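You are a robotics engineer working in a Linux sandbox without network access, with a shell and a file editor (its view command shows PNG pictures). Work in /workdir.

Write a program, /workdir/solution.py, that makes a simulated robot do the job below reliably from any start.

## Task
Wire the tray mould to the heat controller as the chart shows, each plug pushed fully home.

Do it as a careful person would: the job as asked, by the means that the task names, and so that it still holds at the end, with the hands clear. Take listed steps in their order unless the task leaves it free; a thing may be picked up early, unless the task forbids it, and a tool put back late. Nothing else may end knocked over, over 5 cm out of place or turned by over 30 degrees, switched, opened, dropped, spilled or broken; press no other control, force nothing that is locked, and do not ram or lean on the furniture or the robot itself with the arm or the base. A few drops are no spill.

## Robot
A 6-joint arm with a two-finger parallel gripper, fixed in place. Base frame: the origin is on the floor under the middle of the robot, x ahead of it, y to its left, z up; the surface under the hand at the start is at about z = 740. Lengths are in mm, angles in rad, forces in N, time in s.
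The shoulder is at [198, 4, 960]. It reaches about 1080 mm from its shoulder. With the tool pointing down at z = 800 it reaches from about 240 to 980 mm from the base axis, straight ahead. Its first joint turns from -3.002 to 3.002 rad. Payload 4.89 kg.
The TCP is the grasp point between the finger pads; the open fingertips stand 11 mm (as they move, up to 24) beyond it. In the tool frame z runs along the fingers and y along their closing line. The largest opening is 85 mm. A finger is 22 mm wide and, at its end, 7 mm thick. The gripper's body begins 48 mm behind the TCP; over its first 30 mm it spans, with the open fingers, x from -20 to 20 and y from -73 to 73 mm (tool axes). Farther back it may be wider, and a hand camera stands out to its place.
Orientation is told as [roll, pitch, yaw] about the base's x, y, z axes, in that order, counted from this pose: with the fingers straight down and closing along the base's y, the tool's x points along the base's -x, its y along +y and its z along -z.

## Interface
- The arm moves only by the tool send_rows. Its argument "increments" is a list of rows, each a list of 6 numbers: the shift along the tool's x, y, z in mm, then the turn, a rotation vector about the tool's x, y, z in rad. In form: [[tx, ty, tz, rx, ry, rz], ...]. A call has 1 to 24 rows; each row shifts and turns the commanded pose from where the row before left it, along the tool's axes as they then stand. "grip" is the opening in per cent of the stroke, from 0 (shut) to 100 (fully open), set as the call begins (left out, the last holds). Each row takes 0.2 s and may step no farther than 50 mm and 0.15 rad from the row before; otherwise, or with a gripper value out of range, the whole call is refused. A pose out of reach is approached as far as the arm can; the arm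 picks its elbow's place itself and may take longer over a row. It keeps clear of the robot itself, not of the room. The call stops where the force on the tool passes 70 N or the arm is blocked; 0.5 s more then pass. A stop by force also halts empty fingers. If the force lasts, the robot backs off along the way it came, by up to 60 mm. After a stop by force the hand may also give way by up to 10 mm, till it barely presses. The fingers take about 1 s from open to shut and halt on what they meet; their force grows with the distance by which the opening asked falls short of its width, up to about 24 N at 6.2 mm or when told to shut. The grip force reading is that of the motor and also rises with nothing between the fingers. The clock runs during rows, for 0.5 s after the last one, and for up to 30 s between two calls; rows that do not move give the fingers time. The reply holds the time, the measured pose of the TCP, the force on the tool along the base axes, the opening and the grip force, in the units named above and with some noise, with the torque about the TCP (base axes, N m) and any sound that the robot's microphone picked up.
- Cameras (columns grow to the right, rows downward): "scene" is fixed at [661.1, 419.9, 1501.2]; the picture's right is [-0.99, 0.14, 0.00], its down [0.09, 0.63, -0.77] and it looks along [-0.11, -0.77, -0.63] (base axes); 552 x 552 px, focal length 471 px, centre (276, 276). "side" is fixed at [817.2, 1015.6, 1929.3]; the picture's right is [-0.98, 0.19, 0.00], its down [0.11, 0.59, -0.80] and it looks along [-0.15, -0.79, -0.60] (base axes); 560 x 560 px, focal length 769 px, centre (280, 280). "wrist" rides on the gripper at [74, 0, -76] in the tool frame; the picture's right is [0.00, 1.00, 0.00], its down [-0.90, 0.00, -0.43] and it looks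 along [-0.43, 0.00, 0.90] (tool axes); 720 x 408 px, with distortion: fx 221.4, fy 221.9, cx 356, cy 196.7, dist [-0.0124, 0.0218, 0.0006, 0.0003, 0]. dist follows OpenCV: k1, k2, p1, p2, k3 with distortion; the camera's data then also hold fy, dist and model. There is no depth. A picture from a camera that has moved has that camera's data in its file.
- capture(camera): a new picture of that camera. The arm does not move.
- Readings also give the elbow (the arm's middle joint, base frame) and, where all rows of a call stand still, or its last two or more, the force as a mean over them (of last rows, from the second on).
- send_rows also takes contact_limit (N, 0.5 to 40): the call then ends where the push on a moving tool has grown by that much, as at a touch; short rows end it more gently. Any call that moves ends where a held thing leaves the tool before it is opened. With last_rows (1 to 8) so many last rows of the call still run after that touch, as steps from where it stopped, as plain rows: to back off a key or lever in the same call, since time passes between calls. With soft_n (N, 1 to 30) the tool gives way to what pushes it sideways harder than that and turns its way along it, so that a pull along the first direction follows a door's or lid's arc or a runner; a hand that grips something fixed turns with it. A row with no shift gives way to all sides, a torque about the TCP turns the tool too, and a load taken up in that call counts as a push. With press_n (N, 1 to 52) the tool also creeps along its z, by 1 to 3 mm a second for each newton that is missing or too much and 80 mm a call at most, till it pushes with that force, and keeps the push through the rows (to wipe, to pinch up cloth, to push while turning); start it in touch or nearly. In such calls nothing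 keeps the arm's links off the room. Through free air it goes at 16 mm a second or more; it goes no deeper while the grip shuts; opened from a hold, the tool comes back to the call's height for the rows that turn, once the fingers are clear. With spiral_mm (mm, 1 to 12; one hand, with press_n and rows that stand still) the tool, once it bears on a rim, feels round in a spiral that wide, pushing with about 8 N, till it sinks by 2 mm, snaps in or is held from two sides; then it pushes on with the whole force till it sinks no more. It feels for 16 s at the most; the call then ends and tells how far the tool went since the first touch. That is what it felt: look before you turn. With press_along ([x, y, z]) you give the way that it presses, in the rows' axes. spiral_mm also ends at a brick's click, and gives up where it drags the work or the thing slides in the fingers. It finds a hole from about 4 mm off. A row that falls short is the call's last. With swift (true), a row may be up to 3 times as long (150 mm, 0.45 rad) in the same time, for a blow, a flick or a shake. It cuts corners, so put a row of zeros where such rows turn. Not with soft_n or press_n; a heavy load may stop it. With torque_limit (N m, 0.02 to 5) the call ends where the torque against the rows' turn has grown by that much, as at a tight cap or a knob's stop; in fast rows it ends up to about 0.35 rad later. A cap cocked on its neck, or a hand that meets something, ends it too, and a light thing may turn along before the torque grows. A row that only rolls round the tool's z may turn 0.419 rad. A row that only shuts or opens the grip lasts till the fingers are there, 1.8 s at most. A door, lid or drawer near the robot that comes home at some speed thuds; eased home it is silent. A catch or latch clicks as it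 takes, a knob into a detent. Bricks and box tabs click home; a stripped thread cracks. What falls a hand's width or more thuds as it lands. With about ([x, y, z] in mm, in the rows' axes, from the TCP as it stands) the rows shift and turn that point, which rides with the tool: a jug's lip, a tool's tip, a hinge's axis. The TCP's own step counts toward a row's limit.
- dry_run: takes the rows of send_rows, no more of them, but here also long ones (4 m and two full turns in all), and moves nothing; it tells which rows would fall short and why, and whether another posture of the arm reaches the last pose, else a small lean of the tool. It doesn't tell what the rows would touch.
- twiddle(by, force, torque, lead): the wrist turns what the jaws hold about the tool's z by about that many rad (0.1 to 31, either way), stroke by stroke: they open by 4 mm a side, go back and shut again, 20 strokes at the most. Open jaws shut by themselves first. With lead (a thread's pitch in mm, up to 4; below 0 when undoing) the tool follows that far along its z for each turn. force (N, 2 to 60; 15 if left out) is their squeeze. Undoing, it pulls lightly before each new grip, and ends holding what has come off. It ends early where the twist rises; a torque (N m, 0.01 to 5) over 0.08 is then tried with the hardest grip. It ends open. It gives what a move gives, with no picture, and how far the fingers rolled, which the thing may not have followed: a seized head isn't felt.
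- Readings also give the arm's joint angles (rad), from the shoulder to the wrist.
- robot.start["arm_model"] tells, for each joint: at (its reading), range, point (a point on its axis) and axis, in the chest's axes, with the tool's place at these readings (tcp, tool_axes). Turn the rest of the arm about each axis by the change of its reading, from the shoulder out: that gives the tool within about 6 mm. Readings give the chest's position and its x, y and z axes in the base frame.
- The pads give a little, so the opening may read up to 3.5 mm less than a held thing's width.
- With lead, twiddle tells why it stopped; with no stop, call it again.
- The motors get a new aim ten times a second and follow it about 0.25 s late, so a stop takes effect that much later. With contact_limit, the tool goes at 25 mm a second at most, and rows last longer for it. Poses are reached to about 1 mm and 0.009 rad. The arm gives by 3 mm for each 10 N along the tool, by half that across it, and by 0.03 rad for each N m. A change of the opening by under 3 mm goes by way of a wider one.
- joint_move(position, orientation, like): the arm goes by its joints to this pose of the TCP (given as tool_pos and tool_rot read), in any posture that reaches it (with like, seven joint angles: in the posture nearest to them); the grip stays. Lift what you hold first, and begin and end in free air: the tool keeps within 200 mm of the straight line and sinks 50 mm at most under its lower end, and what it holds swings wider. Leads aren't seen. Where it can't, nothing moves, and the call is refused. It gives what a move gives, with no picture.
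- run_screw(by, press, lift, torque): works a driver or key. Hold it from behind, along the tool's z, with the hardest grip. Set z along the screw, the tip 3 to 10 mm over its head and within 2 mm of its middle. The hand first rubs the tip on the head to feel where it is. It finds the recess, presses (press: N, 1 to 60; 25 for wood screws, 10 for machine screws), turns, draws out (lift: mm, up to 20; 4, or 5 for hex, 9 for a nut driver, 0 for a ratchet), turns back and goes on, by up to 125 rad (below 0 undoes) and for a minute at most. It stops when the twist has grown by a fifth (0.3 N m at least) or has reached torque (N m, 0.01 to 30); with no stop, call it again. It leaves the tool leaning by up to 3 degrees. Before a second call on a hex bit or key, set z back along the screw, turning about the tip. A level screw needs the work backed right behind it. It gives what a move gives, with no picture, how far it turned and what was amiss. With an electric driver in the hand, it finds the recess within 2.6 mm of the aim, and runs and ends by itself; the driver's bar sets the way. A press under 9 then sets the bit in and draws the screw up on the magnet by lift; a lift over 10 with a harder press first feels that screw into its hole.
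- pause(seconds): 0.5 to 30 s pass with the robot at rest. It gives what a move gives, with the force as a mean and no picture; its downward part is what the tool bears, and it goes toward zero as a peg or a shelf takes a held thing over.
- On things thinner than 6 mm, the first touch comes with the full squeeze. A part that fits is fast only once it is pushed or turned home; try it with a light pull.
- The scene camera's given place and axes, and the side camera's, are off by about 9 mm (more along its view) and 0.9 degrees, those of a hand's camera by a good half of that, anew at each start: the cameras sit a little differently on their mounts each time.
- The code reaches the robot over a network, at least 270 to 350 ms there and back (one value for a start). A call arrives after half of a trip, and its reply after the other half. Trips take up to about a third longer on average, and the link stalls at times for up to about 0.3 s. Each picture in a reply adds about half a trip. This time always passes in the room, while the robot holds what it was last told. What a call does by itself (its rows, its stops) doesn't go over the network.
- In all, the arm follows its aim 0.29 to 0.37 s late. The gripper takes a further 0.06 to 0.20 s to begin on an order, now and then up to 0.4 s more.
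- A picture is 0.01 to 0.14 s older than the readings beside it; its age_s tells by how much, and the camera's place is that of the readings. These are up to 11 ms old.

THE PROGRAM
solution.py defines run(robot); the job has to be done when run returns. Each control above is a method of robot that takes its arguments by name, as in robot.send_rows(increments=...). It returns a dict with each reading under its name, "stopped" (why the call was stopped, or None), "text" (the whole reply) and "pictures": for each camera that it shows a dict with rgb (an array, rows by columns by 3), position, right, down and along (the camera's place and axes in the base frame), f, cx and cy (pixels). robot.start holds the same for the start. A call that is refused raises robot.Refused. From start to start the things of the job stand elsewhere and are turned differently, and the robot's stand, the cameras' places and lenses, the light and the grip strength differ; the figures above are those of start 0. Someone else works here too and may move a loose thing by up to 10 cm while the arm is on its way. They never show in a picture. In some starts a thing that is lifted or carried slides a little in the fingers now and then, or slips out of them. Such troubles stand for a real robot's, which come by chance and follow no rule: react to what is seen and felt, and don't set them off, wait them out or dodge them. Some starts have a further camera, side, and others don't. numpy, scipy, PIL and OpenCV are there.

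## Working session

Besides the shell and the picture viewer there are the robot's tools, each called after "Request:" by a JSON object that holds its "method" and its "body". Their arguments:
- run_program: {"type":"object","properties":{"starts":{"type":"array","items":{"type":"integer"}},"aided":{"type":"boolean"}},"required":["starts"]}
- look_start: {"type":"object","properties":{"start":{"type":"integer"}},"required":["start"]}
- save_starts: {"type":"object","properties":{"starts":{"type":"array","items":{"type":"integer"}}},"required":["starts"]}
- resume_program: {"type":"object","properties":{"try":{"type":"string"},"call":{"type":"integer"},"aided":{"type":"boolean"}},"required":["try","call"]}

Start 0 reads:
time_s: 0.0
tool_pos: [205.1, -419.1, 1077.9]
tool_rot: [-0.002, 0.0, 0.0]
force: [0.5, 0.0, 0.2]
wrist_torque: [-0.02, 0.0, -0.04]
gripper_width: 85.0
grasp_force: 0.0
joint angles: [-1.545, -0.154, 0.0, 1.878, 1.726, 1.571, -1.545]
elbow: [67.9, 63.8, 1378.4]
chest position: [-0.0, 0.0, 960.1]
chest axes: [[1.0, -0.0002, 0.0], [0.0002, 1.0, 0.0], [0.0, 0.0, 1.0]]
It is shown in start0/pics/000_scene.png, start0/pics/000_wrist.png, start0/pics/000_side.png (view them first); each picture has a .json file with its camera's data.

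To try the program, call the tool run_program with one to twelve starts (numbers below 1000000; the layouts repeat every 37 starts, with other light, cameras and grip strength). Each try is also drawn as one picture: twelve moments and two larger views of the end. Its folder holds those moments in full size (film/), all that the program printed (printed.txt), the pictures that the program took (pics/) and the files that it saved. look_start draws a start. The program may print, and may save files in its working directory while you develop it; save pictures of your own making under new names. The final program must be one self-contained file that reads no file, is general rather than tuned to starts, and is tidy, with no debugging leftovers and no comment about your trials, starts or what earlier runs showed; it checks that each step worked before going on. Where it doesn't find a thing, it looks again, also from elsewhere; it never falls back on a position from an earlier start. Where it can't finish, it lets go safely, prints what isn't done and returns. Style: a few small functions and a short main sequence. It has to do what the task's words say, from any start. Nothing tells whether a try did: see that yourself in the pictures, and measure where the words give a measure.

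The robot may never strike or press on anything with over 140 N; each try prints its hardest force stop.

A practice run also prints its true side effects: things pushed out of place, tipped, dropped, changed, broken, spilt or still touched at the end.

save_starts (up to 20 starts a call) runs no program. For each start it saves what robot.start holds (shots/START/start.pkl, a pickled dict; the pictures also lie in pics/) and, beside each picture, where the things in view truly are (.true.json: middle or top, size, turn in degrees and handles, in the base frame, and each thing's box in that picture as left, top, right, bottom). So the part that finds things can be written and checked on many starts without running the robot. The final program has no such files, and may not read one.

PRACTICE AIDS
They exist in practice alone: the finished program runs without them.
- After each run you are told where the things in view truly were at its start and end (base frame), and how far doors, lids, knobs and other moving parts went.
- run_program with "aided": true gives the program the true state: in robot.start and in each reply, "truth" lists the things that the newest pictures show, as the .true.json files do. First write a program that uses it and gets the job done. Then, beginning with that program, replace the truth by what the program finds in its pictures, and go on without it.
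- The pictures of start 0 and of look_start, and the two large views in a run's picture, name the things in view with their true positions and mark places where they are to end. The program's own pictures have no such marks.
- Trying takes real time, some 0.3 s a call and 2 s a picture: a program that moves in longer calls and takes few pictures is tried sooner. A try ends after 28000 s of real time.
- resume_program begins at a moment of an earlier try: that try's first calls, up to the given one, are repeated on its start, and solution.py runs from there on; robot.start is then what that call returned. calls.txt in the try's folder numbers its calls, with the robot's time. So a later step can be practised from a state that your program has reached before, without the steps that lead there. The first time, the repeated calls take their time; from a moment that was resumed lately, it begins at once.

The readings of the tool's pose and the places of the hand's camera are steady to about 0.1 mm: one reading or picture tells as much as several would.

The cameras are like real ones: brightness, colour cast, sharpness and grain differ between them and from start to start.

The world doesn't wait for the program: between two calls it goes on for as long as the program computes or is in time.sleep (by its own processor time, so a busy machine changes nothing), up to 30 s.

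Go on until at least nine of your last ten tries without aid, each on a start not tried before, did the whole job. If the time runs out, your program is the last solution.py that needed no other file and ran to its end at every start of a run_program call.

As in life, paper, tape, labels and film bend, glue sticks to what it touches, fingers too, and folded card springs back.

```bash
cd /workdir; ls -laR . | head -50; cat start0/pics/*.json
```

```text
.:
total 16
drwxr-xr-x  4 agent agent 4096 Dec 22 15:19 .
drwxr-xr-x 22 root  root  4096 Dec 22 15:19 ..
drwxr-xr-x  2 agent agent 4096 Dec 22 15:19 pics
drwxr-xr-x  3 agent agent 4096 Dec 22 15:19 start0

./pics:
total 8
drwxr-xr-x 2 agent agent 4096 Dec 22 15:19 .
drwxr-xr-x 4 agent agent 4096 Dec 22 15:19 ..

./start0:
total 12
drwxr-xr-x 3 agent agent 4096 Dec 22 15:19 .
drwxr-xr-x 4 agent agent 4096 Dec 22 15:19 ..
drwxr-xr-x 2 agent agent 4096 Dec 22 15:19 pics

./start0/pics:
total 1184
drwxr-xr-x 2 agent agent   4096 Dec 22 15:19 .
drwxr-xr-x 3 agent agent   4096 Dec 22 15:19 ..
-rw-r--r-- 1 agent agent    196 Jan  1  1970 000_scene.json
-rw-r--r-- 1 agent agent 413119 Jan  1  1970 000_scene.png
-rw-r--r-- 1 agent agent    197 Jan  1  1970 000_side.json
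-rw-r--r-- 1 agent agent 411463 Jan  1  1970 000_side.png
-rw-r--r-- 1 agent agent    273 Jan  1  1970 000_wrist.json
-rw-r--r-- 1 agent agent 363643 Jan  1  1970 000_wrist.png
{"position": [661.1, 419.9, 1501.2], "right": [-0.9896, 0.1441, 0.0], "down": [0.0914, 0.6275, -0.7733], "along": [-0.1115, -0.7652, -0.6341], "f": 471.1, "cx": 276.0, "cy": 276.0, "age_s": 0.038}{"position": [817.2, 1015.6, 1929.3], "right": [-0.9817, 0.1905, 0.0], "down": [0.1142, 0.5887, -0.8003], "along": [-0.1525, -0.7856, -0.5997], "f": 769.3, "cx": 280.0, "cy": 280.0, "age_s": 0.034}{"position": [130.8, -419.3, 1154.3], "right": [0.0005, 1.0, -0.0015], "down": [0.9034, 0.0001, 0.4287], "along": [0.4287, -0.0016, -0.9034], "f": 221.4, "cx": 356.0, "cy": 196.7, "fy": 221.9, "dist": [-0.0124, 0.0218, 0.0006, 0.0003, 0], "model": "radial", "age_s": 0.022}
```

View /workdir/start0/pics/000_scene.png

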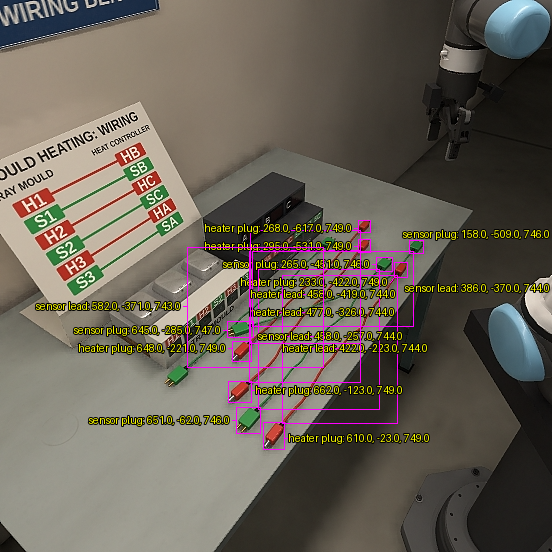

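View /workdir/start0/pics/000_wrist.png

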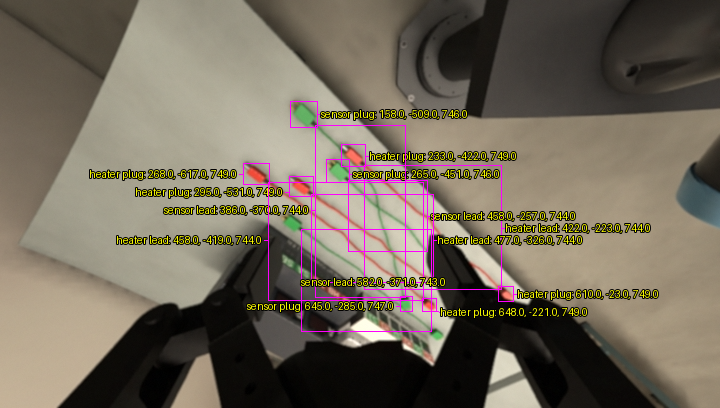

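View /workdir/start0/pics/000_side.png

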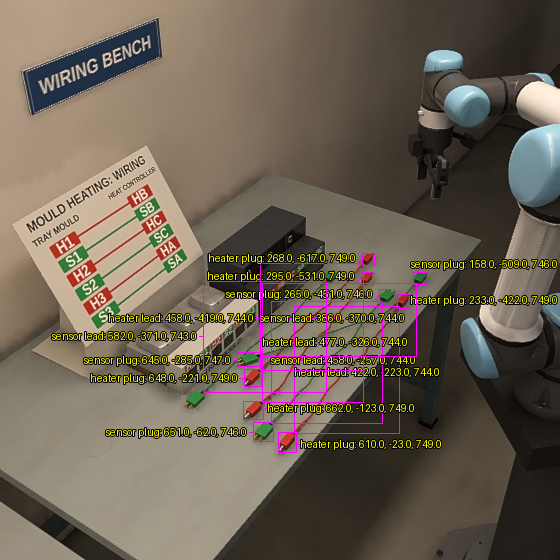

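Request:
{"method": "save_starts", "body": {"starts": [0,1,2,3,4,5,6,7,8,9,10,11,12,13,14,15,16,17,18,19]}}

```text
shots/0: start.pkl, pics/000_scene.true.json, pics/000_wrist.true.json, pics/000_side.true.json
shots/1: start.pkl, pics/000_scene.true.json, pics/000_wrist.true.json, pics/000_side.true.json
shots/2: start.pkl, pics/000_scene.true.json, pics/000_wrist.true.json, pics/000_side.true.json
shots/3: start.pkl, pics/000_scene.true.json, pics/000_wrist.true.json, pics/000_side.true.json
shots/4: start.pkl, pics/000_scene.true.json, pics/000_wrist.true.json, pics/000_side.true.json
shots/5: start.pkl, pics/000_scene.true.json, pics/000_wrist.true.json, pics/000_side.true.json
shots/6: start.pkl, pics/000_scene.true.json, pics/000_wrist.true.json, pics/000_side.true.json
shots/7: start.pkl, pics/000_scene.true.json, pics/000_wrist.true.json, pics/000_side.true.json
shots/8: start.pkl, pics/000_scene.true.json, pics/000_wrist.true.json, pics/000_side.true.json
shots/9: start.pkl, pics/000_scene.true.json, pics/000_wrist.true.json, pics/000_side.true.json
shots/10: start.pkl, pics/000_scene.true.json, pics/000_wrist.true.json, pics/000_side.true.json
shots/11: start.pkl, pics/000_scene.true.json, pics/000_wrist.true.json, pics/000_side.true.json
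shots/12: start.pkl, pics/000_scene.true.json, pics/000_wrist.true.json, pics/000_side.true.json
shots/13: start.pkl, pics/000_scene.true.json, pics/000_wrist.true.json, pics/000_side.true.json
shots/14: start.pkl, pics/000_scene.true.json, pics/000_wrist.true.json, pics/000_side.true.json
shots/15: start.pkl, pics/000_scene.true.json, pics/000_wrist.true.json, pics/000_side.true.json
shots/16: start.pkl, pics/000_scene.true.json, pics/000_wrist.true.json, pics/000_side.true.json
shots/17: start.pkl, pics/000_scene.true.json, pics/000_wrist.true.json, pics/000_side.true.json
shots/18: start.pkl, pics/000_scene.true.json, pics/000_wrist.true.json, pics/000_side.true.json
shots/19: start.pkl, pics/000_scene.true.json, pics/000_wrist.true.json, pics/000_side.true.json
```

```bash
cd /workdir; ls -R shots | head -30; ls pics | head; nproc; free -g; python3 -c "import cv2, scipy, numpy; print(cv2.__version__, scipy.__version__, numpy.__version__)"; pip list 2>/dev/null
```

```text
shots:
0
1
10
11
12
13
14
15
16
17
18
19
2
3
4
5
6
7
8
9

shots/0:
pics
start.pkl

shots/0/pics:
000_scene.json
000_scene.png
000_scene.true.json
2
               total        used        free      shared  buff/cache   available
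Mem:               3           0           3           0           0           3
Swap:              0           0           0
4.12.0 1.16.1 2.3.5
```

```bash
cd /workdir; cat shots/0/pics/000_scene.true.json; echo; python3 -c "
import pickle
d=pickle.load(open('shots/0/start.pkl','rb'))
for k,v in d.items():
    if k!='pictures': print(k,':',v)
for k,v in d['pictures'].items():
    print(k,{a:(b if a!='rgb' else b.shape) for a,b in v.items()})
"; python3 --version
```

```text
{"time_s": 0.0, "things": [{"name": "heater lead", "centre": [422.0, -223.0, 744.0], "corners": [[592.0, -42.0, 749.0], [251.0, -402.0, 749.0], [251.0, -402.0, 749.0], [592.0, -42.0, 749.0]], "top_z": 749.0, "box": [282, 275, 397, 423]}, {"name": "heater plug", "centre": [610.0, -23.0, 749.0], "size": [18.0, 18.0, 57.0], "yaw": -43.0, "tilt": 90, "foot_top_z": [740.0, 758.0], "box": [263, 422, 284, 449]}, {"name": "heater plug", "centre": [233.0, -422.0, 749.0], "size": [18.0, 18.0, 57.0], "yaw": 137.0, "tilt": 90, "foot_top_z": [740.0, 758.0], "box": [394, 262, 407, 277]}, {"name": "sensor lead", "centre": [458.0, -257.0, 744.0], "corners": [[632.0, -81.0, 746.0], [284.0, -434.0, 746.0], [284.0, -434.0, 746.0], [632.0, -81.0, 746.0]], "top_z": 747.0, "box": [258, 269, 379, 409]}, {"name": "sensor plug", "centre": [651.0, -62.0, 746.0], "size": [25.0, 13.0, 56.0], "yaw": -45.0, "tilt": 90, "foot_top_z": [740.0, 753.0], "box": [236, 407, 260, 433]}, {"name": "sensor plug", "centre": [265.0, -451.0, 746.0], "size": [25.0, 13.0, 56.0], "yaw": 133.0, "tilt": 90, "foot_top_z": [740.0, 753.0], "box": [376, 257, 392, 271]}, {"name": "heater lead", "centre": [477.0, -326.0, 744.0], "corners": [[642.0, -141.0, 749.0], [313.0, -511.0, 749.0], [313.0, -511.0, 749.0], [642.0, -141.0, 749.0]], "top_z": 749.0,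 "box": [249, 250, 360, 382]}, {"name": "heater plug", "centre": [662.0, -123.0, 749.0], "size": [18.0, 18.0, 57.0], "yaw": -49.0, "tilt": 90, "foot_top_z": [740.0, 758.0], "box": [228, 381, 251, 402]}, {"name": "heater plug", "centre": [295.0, -531.0, 749.0], "size": [18.0, 18.0, 57.0], "yaw": 138.0, "tilt": 90, "foot_top_z": [740.0, 758.0], "box": [358, 239, 370, 252]}, {"name": "sensor lead", "centre": [386.0, -370.0, 744.0], "corners": [[176.0, -491.0, 746.0], [176.0, -491.0, 746.0], [620.0, -292.0, 746.0], [620.0, -292.0, 746.0]], "top_z": 747.0, "box": [252, 251, 413, 326]}, {"name": "sensor plug", "centre": [645.0, -285.0, 747.0], "size": [25.0, 13.0, 56.0], "yaw": -74.0, "tilt": 90, "foot_top_z": [740.0, 753.0], "box": [227, 321, 253, 337]}, {"name": "sensor plug", "centre": [158.0, -509.0, 746.0], "size": [25.0, 13.0, 56.0], "yaw": 135.0, "tilt": 90, "foot_top_z": [740.0, 753.0], "box": [409, 240, 423, 253]}, {"name": "heater lead", "centre": [458.0, -419.0, 744.0], "corners": [[630.0, -240.0, 749.0], [286.0, -598.0, 749.0], [286.0, -598.0, 749.0], [630.0, -240.0, 749.0]], "top_z": 749.0, "box": [250, 230, 360, 343]}, {"name": "heater plug", "centre": [648.0, -221.0, 749.0], "size": [18.0, 18.0, 57.0], "yaw": -44.0, "tilt": 90, "foot_top_z": [740.0, 758.0], "box": [232, 341, 251, 361]}, {"name": "heater plug", "centre": [268.0, -617.0, 749.0], "size": [18.0, 18.0, 57.0], "yaw": 136.0, "tilt": 90, "foot_top_z": [740.0, 758.0], "box": [358, 220, 370, 232]}, {"name": "sensor lead", "centre": [582.0, -371.0, 743.0], "corners": [[403.0, -543.0, 746.0], [403.0, -543.0, 746.0], [761.0, -199.0, 746.0], [761.0, -199.0, 746.0]], "top_z": 747.0, "box": [187, 247, 323, 367]}]}
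stopped : None
text : time_s: 0.0
tool_pos: [205.1, -419.1, 1077.9]
tool_rot: [-0.002, 0.0, 0.0]
force: [0.5, 0.0, 0.2]
wrist_torque: [-0.02, 0.0, -0.04]
gripper_width: 85.0
grasp_force: 0.0
joint angles: [-1.545, -0.154, 0.0, 1.878, 1.726, 1.571, -1.545]
elbow: [67.9, 63.8, 1378.4]
chest position: [-0.0, 0.0, 960.1]
chest axes: [[1.0, -0.0002, 0.0], [0.0002, 1.0, 0.0], [0.0, 0.0, 1.0]]
time_s : 0.0
tool_pos : [205.1, -419.1, 1077.9]
tool_rot : [-0.002, 0.0, 0.0]
force : [0.5, 0.0, 0.2]
wrist_torque : [-0.02, 0.0, -0.04]
gripper_width : 85.0
grasp_force : 0.0
joint angles : [-1.545, -0.154, 0.0, 1.878, 1.726, 1.571, -1.545]
elbow : [67.9, 63.8, 1378.4]
chest position : [-0.0, 0.0, 960.1]
chest axes : [[1.0, -0.0002, 0.0], [0.0002, 1.0, 0.0], [0.0, 0.0, 1.0]]
arm_model : {'at': [-1.54444, -0.15307, 0.0, 1.87815, 1.72578, 1.5708, -1.54427], 'range': [[-2.96706, 2.96706], [-1.65806, 1.95477], [0.0, 0.0], [0.03491, 2.86234], [-1.15192, 4.76475], [-2.96706, 2.96706], [-3.05433, 3.05433]], 'point': [[60.0, 0.0, 0.0], [198.0, 3.6, 0.0], [198.0, 3.6, 0.0], [65.3, 65.0, 420.0], [75.5, -322.2, 359.8], [202.5, -318.9, 359.8], [205.1, -418.9, 259.9]], 'axis': [[0.0, 0.0, 1.0], [0.9997, 0.0264, 0.0], [0.0, 0.0, 0.0], [0.9997, 0.0264, 0.0], [-0.9997, -0.0264, 0.0], [-0.0264, 0.9997, -0.0009], [0.0, -0.0009, -1.0]], 'slides': [False, False, False, False, False, False, False], 'tcp': [205.1, -419.0, 117.9], 'tool_axes': [[-1.0, 0.0002, 0.0], [0.0002, 1.0, -0.0009], [0.0, -0.0009, -1.0]]}
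scene {'position': array([ 661.1,  419.9, 1501.2]), 'right': array([-0.9896,  0.1441,  0.    ]), 'down': array([ 0.0914,  0.6275, -0.7733]), 'along': array([-0.1115, -0.7652, -0.6341]), 'f': 471.1, 'cx': 276.0, 'cy': 276.0, 'age_s': 0.038, 'rgb': (552, 552, 3)}
wrist {'position': array([ 130.8, -419.3, 1154.3]), 'right': array([ 5.0e-04,  1.0e+00, -1.5e-03]), 'down': array([9.034e-01, 1.000e-04, 4.287e-01]), 'along': array([ 0.4287, -0.0016, -0.9034]), 'f': 221.4, 'cx': 356.0, 'cy': 196.7, 'fy': 221.9, 'dist': array([-0.0124,  0.0218,  0.0006,  0.0003,  0.    ]), 'model': 'radial', 'age_s': 0.022, 'rgb': (408, 720, 3)}
side {'position': array([ 817.2, 1015.6, 1929.3]), 'right': array([-0.9817,  0.1905,  0.    ]), 'down': array([ 0.1142,  0.5887, -0.8003]), 'along': array([-0.1525, -0.7856, -0.5997]), 'f': 769.3, 'cx': 280.0, 'cy': 280.0, 'age_s': 0.034, 'rgb': (560, 560, 3)}
Python 3.13.15
```

Request:
{"method": "save_starts", "body": {"starts": [20,21,22,23,24,25,26,27,28,29,30,31,32,33,34,35,36]}}

```text
shots/20: start.pkl, pics/000_scene.true.json, pics/000_wrist.true.json, pics/000_side.true.json
shots/21: start.pkl, pics/000_scene.true.json, pics/000_wrist.true.json, pics/000_side.true.json
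shots/22: start.pkl, pics/000_scene.true.json, pics/000_wrist.true.json, pics/000_side.true.json
shots/23: start.pkl, pics/000_scene.true.json, pics/000_wrist.true.json, pics/000_side.true.json
shots/24: start.pkl, pics/000_scene.true.json, pics/000_wrist.true.json, pics/000_side.true.json
shots/25: start.pkl, pics/000_scene.true.json, pics/000_wrist.true.json, pics/000_side.true.json
shots/26: start.pkl, pics/000_scene.true.json, pics/000_wrist.true.json, pics/000_side.true.json
shots/27: start.pkl, pics/000_scene.true.json, pics/000_wrist.true.json, pics/000_side.true.json
shots/28: start.pkl, pics/000_scene.true.json, pics/000_wrist.true.json, pics/000_side.true.json
shots/29: start.pkl, pics/000_scene.true.json, pics/000_wrist.true.json, pics/000_side.true.json
shots/30: start.pkl, pics/000_scene.true.json, pics/000_wrist.true.json, pics/000_side.true.json
shots/31: start.pkl, pics/000_scene.true.json, pics/000_wrist.true.json, pics/000_side.true.json
shots/32: start.pkl, pics/000_scene.true.json, pics/000_wrist.true.json, pics/000_side.true.json
shots/33: start.pkl, pics/000_scene.true.json, pics/000_wrist.true.json, pics/000_side.true.json
shots/34: start.pkl, pics/000_scene.true.json, pics/000_wrist.true.json, pics/000_side.true.json
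shots/35: start.pkl, pics/000_scene.true.json, pics/000_wrist.true.json, pics/000_side.true.json
shots/36: start.pkl, pics/000_scene.true.json, pics/000_wrist.true.json, pics/000_side.true.json
```

View /workdir/shots/0/pics/000_scene.png

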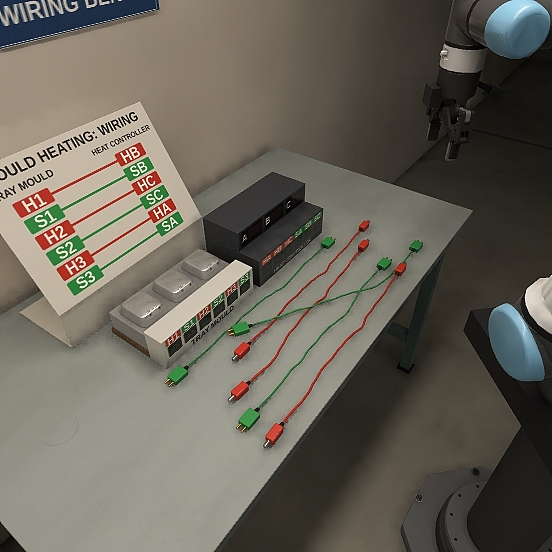

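```bash
cd /workdir; mkdir -p v; python3 -c "
from PIL import Image
im=Image.open('shots/0/pics/000_scene.png').crop((90,160,440,460)).resize((1400,1200),Image.LANCZOS); im.save('v/a.png')
for k in range(0,37,12):
    W=Image.new('RGB',(552*4,552*3))
    for i in range(12):
        if k+i>36: break
        a=Image.open(f'shots/{k+i}/pics/000_scene.png')
        W.paste(a,(552*(i%4),552*(i//4)))
    W.save(f'v/m{k}.png')
"; python3 -c "
import pickle,json,os
for s in range(37):
    d=pickle.load(open(f'/workdir/shots/{s}/start.pkl','rb'))
    print(s,d['tool_pos'],d['tool_rot'],d['chest position'],[(k,v['rgb'].shape[:2],v['f'],list(map(float,v['position']))) for k,v in d['pictures'].items()])
"
```

```text
0 [205.1, -419.1, 1077.9] [-0.002, 0.0, 0.0] [-0.0, 0.0, 960.1] [('scene', (552, 552), 471.1, [661.1, 419.9, 1501.2]), ('wrist', (408, 720), 221.4, [130.8, -419.3, 1154.3]), ('side', (560, 560), 769.3, [817.2, 1015.6, 1929.3])]
1 [298.3, -474.4, 1142.9] [0.0, 0.0, 0.0] [0.0, -0.1, 959.9] [('scene', (552, 552), 448.9, [830.2, 223.0, 1707.1]), ('wrist', (408, 720), 221.4, [220.7, -474.9, 1224.6]), ('side', (560, 560), 769.3, [641.0, 775.2, 2281.0])]
2 [622.7, 100.2, 1139.5] [0.0, 0.0, 0.0] [-0.1, 0.1, 960.0] [('scene', (552, 552), 539.1, [224.8, -529.3, 1501.7]), ('wrist', (408, 720), 221.4, [545.6, 100.9, 1221.5]), ('side', (560, 560), 444.5, [346.4, 612.3, 1741.4])]
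3 [143.7, -424.2, 1152.3] [0.0, 0.0, 0.0] [0.1, -0.1, 960.0] [('scene', (552, 552), 426.8, [577.4, 244.4, 1747.6]), ('wrist', (408, 720), 221.4, [66.3, -423.8, 1234.0]), ('side', (560, 560), 769.3, [650.8, 1486.4, 2243.2])]
4 [125.6, -598.7, 1088.3] [0.0, 0.0, 0.0] [0.1, 0.1, 960.0] [('scene', (552, 552), 758.3, [480.8, 864.8, 2104.8]), ('wrist', (408, 720), 221.4, [48.4, -599.6, 1170.0]), ('side', (560, 560), 438.7, [514.3, 300.7, 1611.8])]
5 [435.2, -414.6, 1115.2] [0.0, 0.0, 0.0] [0.0, 0.1, 960.1] [('scene', (552, 552), 657.0, [1049.2, 624.5, 1776.8]), ('wrist', (408, 720), 221.4, [358.4, -415.4, 1196.8]), ('side', (560, 560), 769.3, [675.8, 1016.7, 2031.3])]
6 [273.0, -396.2, 1132.4] [0.0, 0.0, 0.0] [-0.2, -0.1, 959.9] [('scene', (552, 552), 643.9, [727.9, 479.8, 1924.2]), ('wrist', (408, 720), 221.4, [196.5, -396.9, 1214.1]), ('side', (560, 560), 529.2, [1.4, -563.4, 1714.8])]
7 [449.5, 239.7, 1068.0] [0.0, 0.0, 0.0] [0.0, -0.1, 960.0] [('scene', (552, 552), 486.4, [-506.4, 516.2, 1472.5]), ('wrist', (408, 720), 221.4, [373.5, 239.3, 1149.8]), ('side', (560, 560), 769.3, [-1144.5, 504.7, 1866.5])]
8 [4.5, 457.1, 1083.6] [0.002, 0.0, 0.0] [-0.1, 0.1, 960.0] [('scene', (552, 552), 474.3, [-369.5, 767.5, 1591.7]), ('wrist', (408, 720), 221.4, [-71.4, 457.3, 1165.4]), ('side', (560, 560), 734.2, [490.9, -409.8, 1819.9])]
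9 [599.0, 74.4, 1112.9] [0.0, -0.002, 0.0] [0.0, -0.0, 960.1] [('scene', (552, 552), 758.3, [-763.1, -311.5, 1971.8]), ('wrist', (408, 720), 221.4, [521.1, 74.8, 1194.6]), ('side', (560, 560), 468.5, [-168.7, -340.9, 1515.5])]
10 [352.7, -295.4, 1147.3] [0.0, 0.0, 0.0] [0.1, -0.1, 959.9] [('scene', (552, 552), 718.4, [-485.6, -462.2, 1702.1]), ('wrist', (408, 720), 221.4, [275.3, -296.0, 1229.0]), ('side', (560, 560), 473.4, [1117.5, 350.8, 1507.6])]
11 [396.7, -192.2, 1101.3] [-0.001, 0.002, 0.0] [0.1, 0.1, 960.1] [('scene', (552, 552), 550.6, [-68.6, -650.9, 1516.7]), ('wrist', (408, 720), 221.4, [320.2, -191.1, 1183.6]), ('side', (560, 560), 464.7, [786.5, 405.5, 1646.4])]
12 [138.0, -553.0, 1087.0] [0.0, 0.0, 0.0] [0.1, 0.1, 960.1] [('scene', (552, 552), 426.7, [718.7, 284.2, 1535.5]), ('wrist', (408, 720), 221.4, [60.7, -552.5, 1168.6]), ('side', (560, 560), 769.3, [799.0, 871.9, 1994.5])]
13 [295.2, -416.8, 1093.8] [0.0, 0.0, 0.0] [0.0, -0.1, 960.0] [('scene', (552, 552), 649.6, [707.3, 767.4, 1615.9]), ('wrist', (408, 720), 221.4, [217.6, -416.3, 1175.6]), ('side', (560, 560), 769.3, [848.2, 1536.0, 2062.4])]
14 [556.5, 65.0, 1080.0] [-0.002, 0.0, 0.0] [-0.0, 0.0, 960.0] [('scene', (552, 552), 443.4, [95.3, 691.4, 1409.4]), ('wrist', (408, 720), 221.4, [478.9, 65.2, 1161.8]), ('side', (560, 560), 511.8, [353.2, -612.7, 1408.7])]
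15 [578.0, -162.3, 1149.9] [0.0, 0.0, 0.0] [-0.1, 0.0, 959.9] [('scene', (552, 552), 521.0, [-255.1, -502.0, 1419.1]), ('wrist', (408, 720), 221.4, [501.8, -162.6, 1231.8]), ('side', (560, 560), 483.0, [754.0, 455.8, 1419.3])]
16 [122.0, -547.2, 1143.2] [0.0, 0.0, 0.0] [-0.1, -0.1, 960.0] [('scene', (552, 552), 448.4, [503.6, 376.4, 1533.5]), ('wrist', (408, 720), 221.4, [44.5, -547.3, 1224.8]), ('side', (560, 560), 769.3, [480.7, 977.2, 1981.9])]
17 [343.8, -351.5, 1132.6] [0.0, 0.0, 0.0] [0.0, -0.2, 959.9] [('scene', (552, 552), 748.2, [-512.7, -591.5, 1706.9]), ('wrist', (408, 720), 221.4, [267.4, -351.3, 1214.4]), ('side', (560, 560), 474.3, [754.2, 296.2, 1505.5])]
18 [489.6, -239.3, 1122.5] [-0.002, 0.002, 0.0] [-0.1, -0.0, 960.1] [('scene', (552, 552), 758.3, [-489.3, -398.9, 1623.6]), ('wrist', (408, 720), 221.4, [412.9, -239.3, 1203.9]), ('side', (560, 560), 420.5, [767.7, 336.7, 1699.7])]
19 [221.9, -457.7, 1068.1] [0.0, 0.0, 0.0] [-0.1, 0.2, 960.0] [('scene', (552, 552), 439.0, [626.1, 347.0, 1600.0]), ('wrist', (408, 720), 221.4, [145.6, -457.7, 1149.7]), ('side', (560, 560), 769.3, [749.2, 881.8, 2111.3])]
20 [298.2, -314.0, 1098.2] [0.0, 0.0, 0.0] [-0.1, -0.1, 960.0] [('scene', (552, 552), 453.4, [601.0, 264.3, 1717.0]), ('wrist', (408, 720), 221.4, [221.2, -313.3, 1179.9]), ('side', (560, 560), 769.3, [-932.6, -563.1, 1915.5])]
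21 [216.5, -557.8, 1144.2] [0.0, 0.0, 0.0] [0.1, -0.0, 960.0] [('scene', (552, 552), 448.0, [639.3, 173.7, 1700.0]), ('wrist', (408, 720), 221.4, [139.6, -557.1, 1226.0]), ('side', (560, 560), 769.3, [685.2, 642.6, 2283.5])]
22 [416.1, -329.3, 1061.6] [0.0, 0.0, 0.0] [0.1, 0.0, 960.2] [('scene', (552, 552), 472.6, [811.1, 444.6, 1481.3]), ('wrist', (408, 720), 221.4, [338.6, -328.8, 1143.2]), ('side', (560, 560), 769.3, [987.3, 1031.7, 1913.5])]
23 [645.0, -27.5, 1096.4] [0.0, 0.0, 0.0] [-0.0, 0.1, 960.0] [('scene', (552, 552), 503.9, [-42.7, -516.6, 1632.4]), ('wrist', (408, 720), 221.4, [567.4, -28.1, 1178.0]), ('side', (560, 560), 769.3, [-447.1, -569.9, 2269.1])]
24 [520.8, 47.6, 1146.4] [0.0, 0.0, 0.0] [-0.1, 0.2, 960.1] [('scene', (552, 552), 666.6, [-360.2, -600.2, 1941.2]), ('wrist', (408, 720), 221.4, [444.6, 48.1, 1228.1]), ('side', (560, 560), 502.4, [630.9, 152.9, 1744.8])]
25 [145.8, -541.6, 1159.2] [-0.002, 0.0, -0.002] [-0.1, 0.1, 959.9] [('scene', (552, 552), 433.4, [644.9, 236.4, 1724.5]), ('wrist', (408, 720), 221.4, [69.3, -541.8, 1241.0]), ('side', (560, 560), 769.3, [845.1, 1120.7, 1788.9])]
26 [223.7, -420.4, 1074.5] [0.0, 0.0, 0.0] [-0.1, 0.1, 960.1] [('scene', (552, 552), 457.6, [704.4, 313.8, 1631.1]), ('wrist', (408, 720), 221.4, [147.5, -420.7, 1156.1]), ('side', (560, 560), 769.3, [1072.0, 1489.6, 2046.3])]
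27 [531.0, -10.5, 1129.5] [0.0, -0.002, 0.0] [-0.0, 0.0, 960.2] [('scene', (552, 552), 496.7, [14.7, -480.7, 1622.9]), ('wrist', (408, 720), 221.4, [454.4, -10.9, 1211.2]), ('side', (560, 560), 710.7, [830.1, 522.8, 1873.2])]
28 [445.1, -450.3, 1080.1] [0.0, 0.0, 0.0] [-0.1, 0.2, 960.2] [('scene', (552, 552), 464.1, [860.5, 342.1, 1542.4]), ('wrist', (408, 720), 221.4, [367.9, -450.9, 1161.7]), ('side', (560, 560), 769.3, [1054.6, 910.2, 1991.8])]
29 [542.3, -141.1, 1140.8] [0.0, -0.002, 0.0] [-0.1, -0.0, 959.9] [('scene', (552, 552), 430.0, [610.0, 489.8, 1432.5]), ('wrist', (408, 720), 221.4, [465.7, -140.8, 1222.4]), ('side', (560, 560), 549.0, [-272.0, -578.7, 1432.2])]
30 [238.4, -514.9, 1101.0] [0.0, 0.0, 0.0] [-0.1, -0.0, 960.2] [('scene', (552, 552), 648.8, [723.0, 398.3, 1957.6]), ('wrist', (408, 720), 221.4, [160.6, -515.0, 1182.7]), ('side', (560, 560), 496.1, [1033.5, -91.1, 1729.2])]
31 [286.3, -537.4, 1061.4] [0.0, 0.0, 0.0] [-0.0, -0.0, 960.0] [('scene', (552, 552), 758.3, [1079.5, 960.3, 1865.4]), ('wrist', (408, 720), 221.4, [209.5, -538.2, 1143.4]), ('side', (560, 560), 466.3, [897.2, 353.2, 1464.6])]
32 [465.9, -311.7, 1155.6] [0.0, 0.0, 0.0] [0.1, -0.1, 960.1] [('scene', (552, 552), 460.7, [752.6, 312.0, 1630.6]), ('wrist', (408, 720), 221.4, [389.0, -312.4, 1237.5]), ('side', (560, 560), 542.4, [-203.7, -468.4, 1543.1])]
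33 [359.8, -383.0, 1099.1] [0.0, 0.0, 0.0] [-0.1, 0.1, 959.9] [('scene', (552, 552), 501.6, [610.7, 590.1, 1436.6]), ('wrist', (408, 720), 221.4, [283.6, -382.8, 1180.6]), ('side', (560, 560), 769.3, [679.8, 1669.4, 2063.1])]
34 [521.1, 6.8, 1150.2] [0.0, 0.0, 0.0] [-0.0, -0.1, 959.9] [('scene', (552, 552), 444.8, [42.5, -521.3, 1717.5]), ('wrist', (408, 720), 221.4, [444.2, 5.9, 1231.9]), ('side', (560, 560), 574.2, [720.4, 180.1, 1633.1])]
35 [527.1, -208.4, 1112.9] [0.0, 0.0, 0.0] [0.1, 0.1, 960.0] [('scene', (552, 552), 444.2, [660.2, 335.2, 1649.5]), ('wrist', (408, 720), 221.4, [450.4, -207.9, 1194.6]), ('side', (560, 560), 563.0, [-68.4, -453.0, 1649.6])]
36 [555.3, 75.0, 1069.2] [0.0, 0.001, 0.0] [0.0, 0.2, 960.1] [('scene', (552, 552), 487.5, [-153.4, -577.5, 1589.5]), ('wrist', (408, 720), 221.4, [477.6, 74.7, 1151.0]), ('side', (560, 560), 671.1, [765.4, 399.8, 2022.2])]
```

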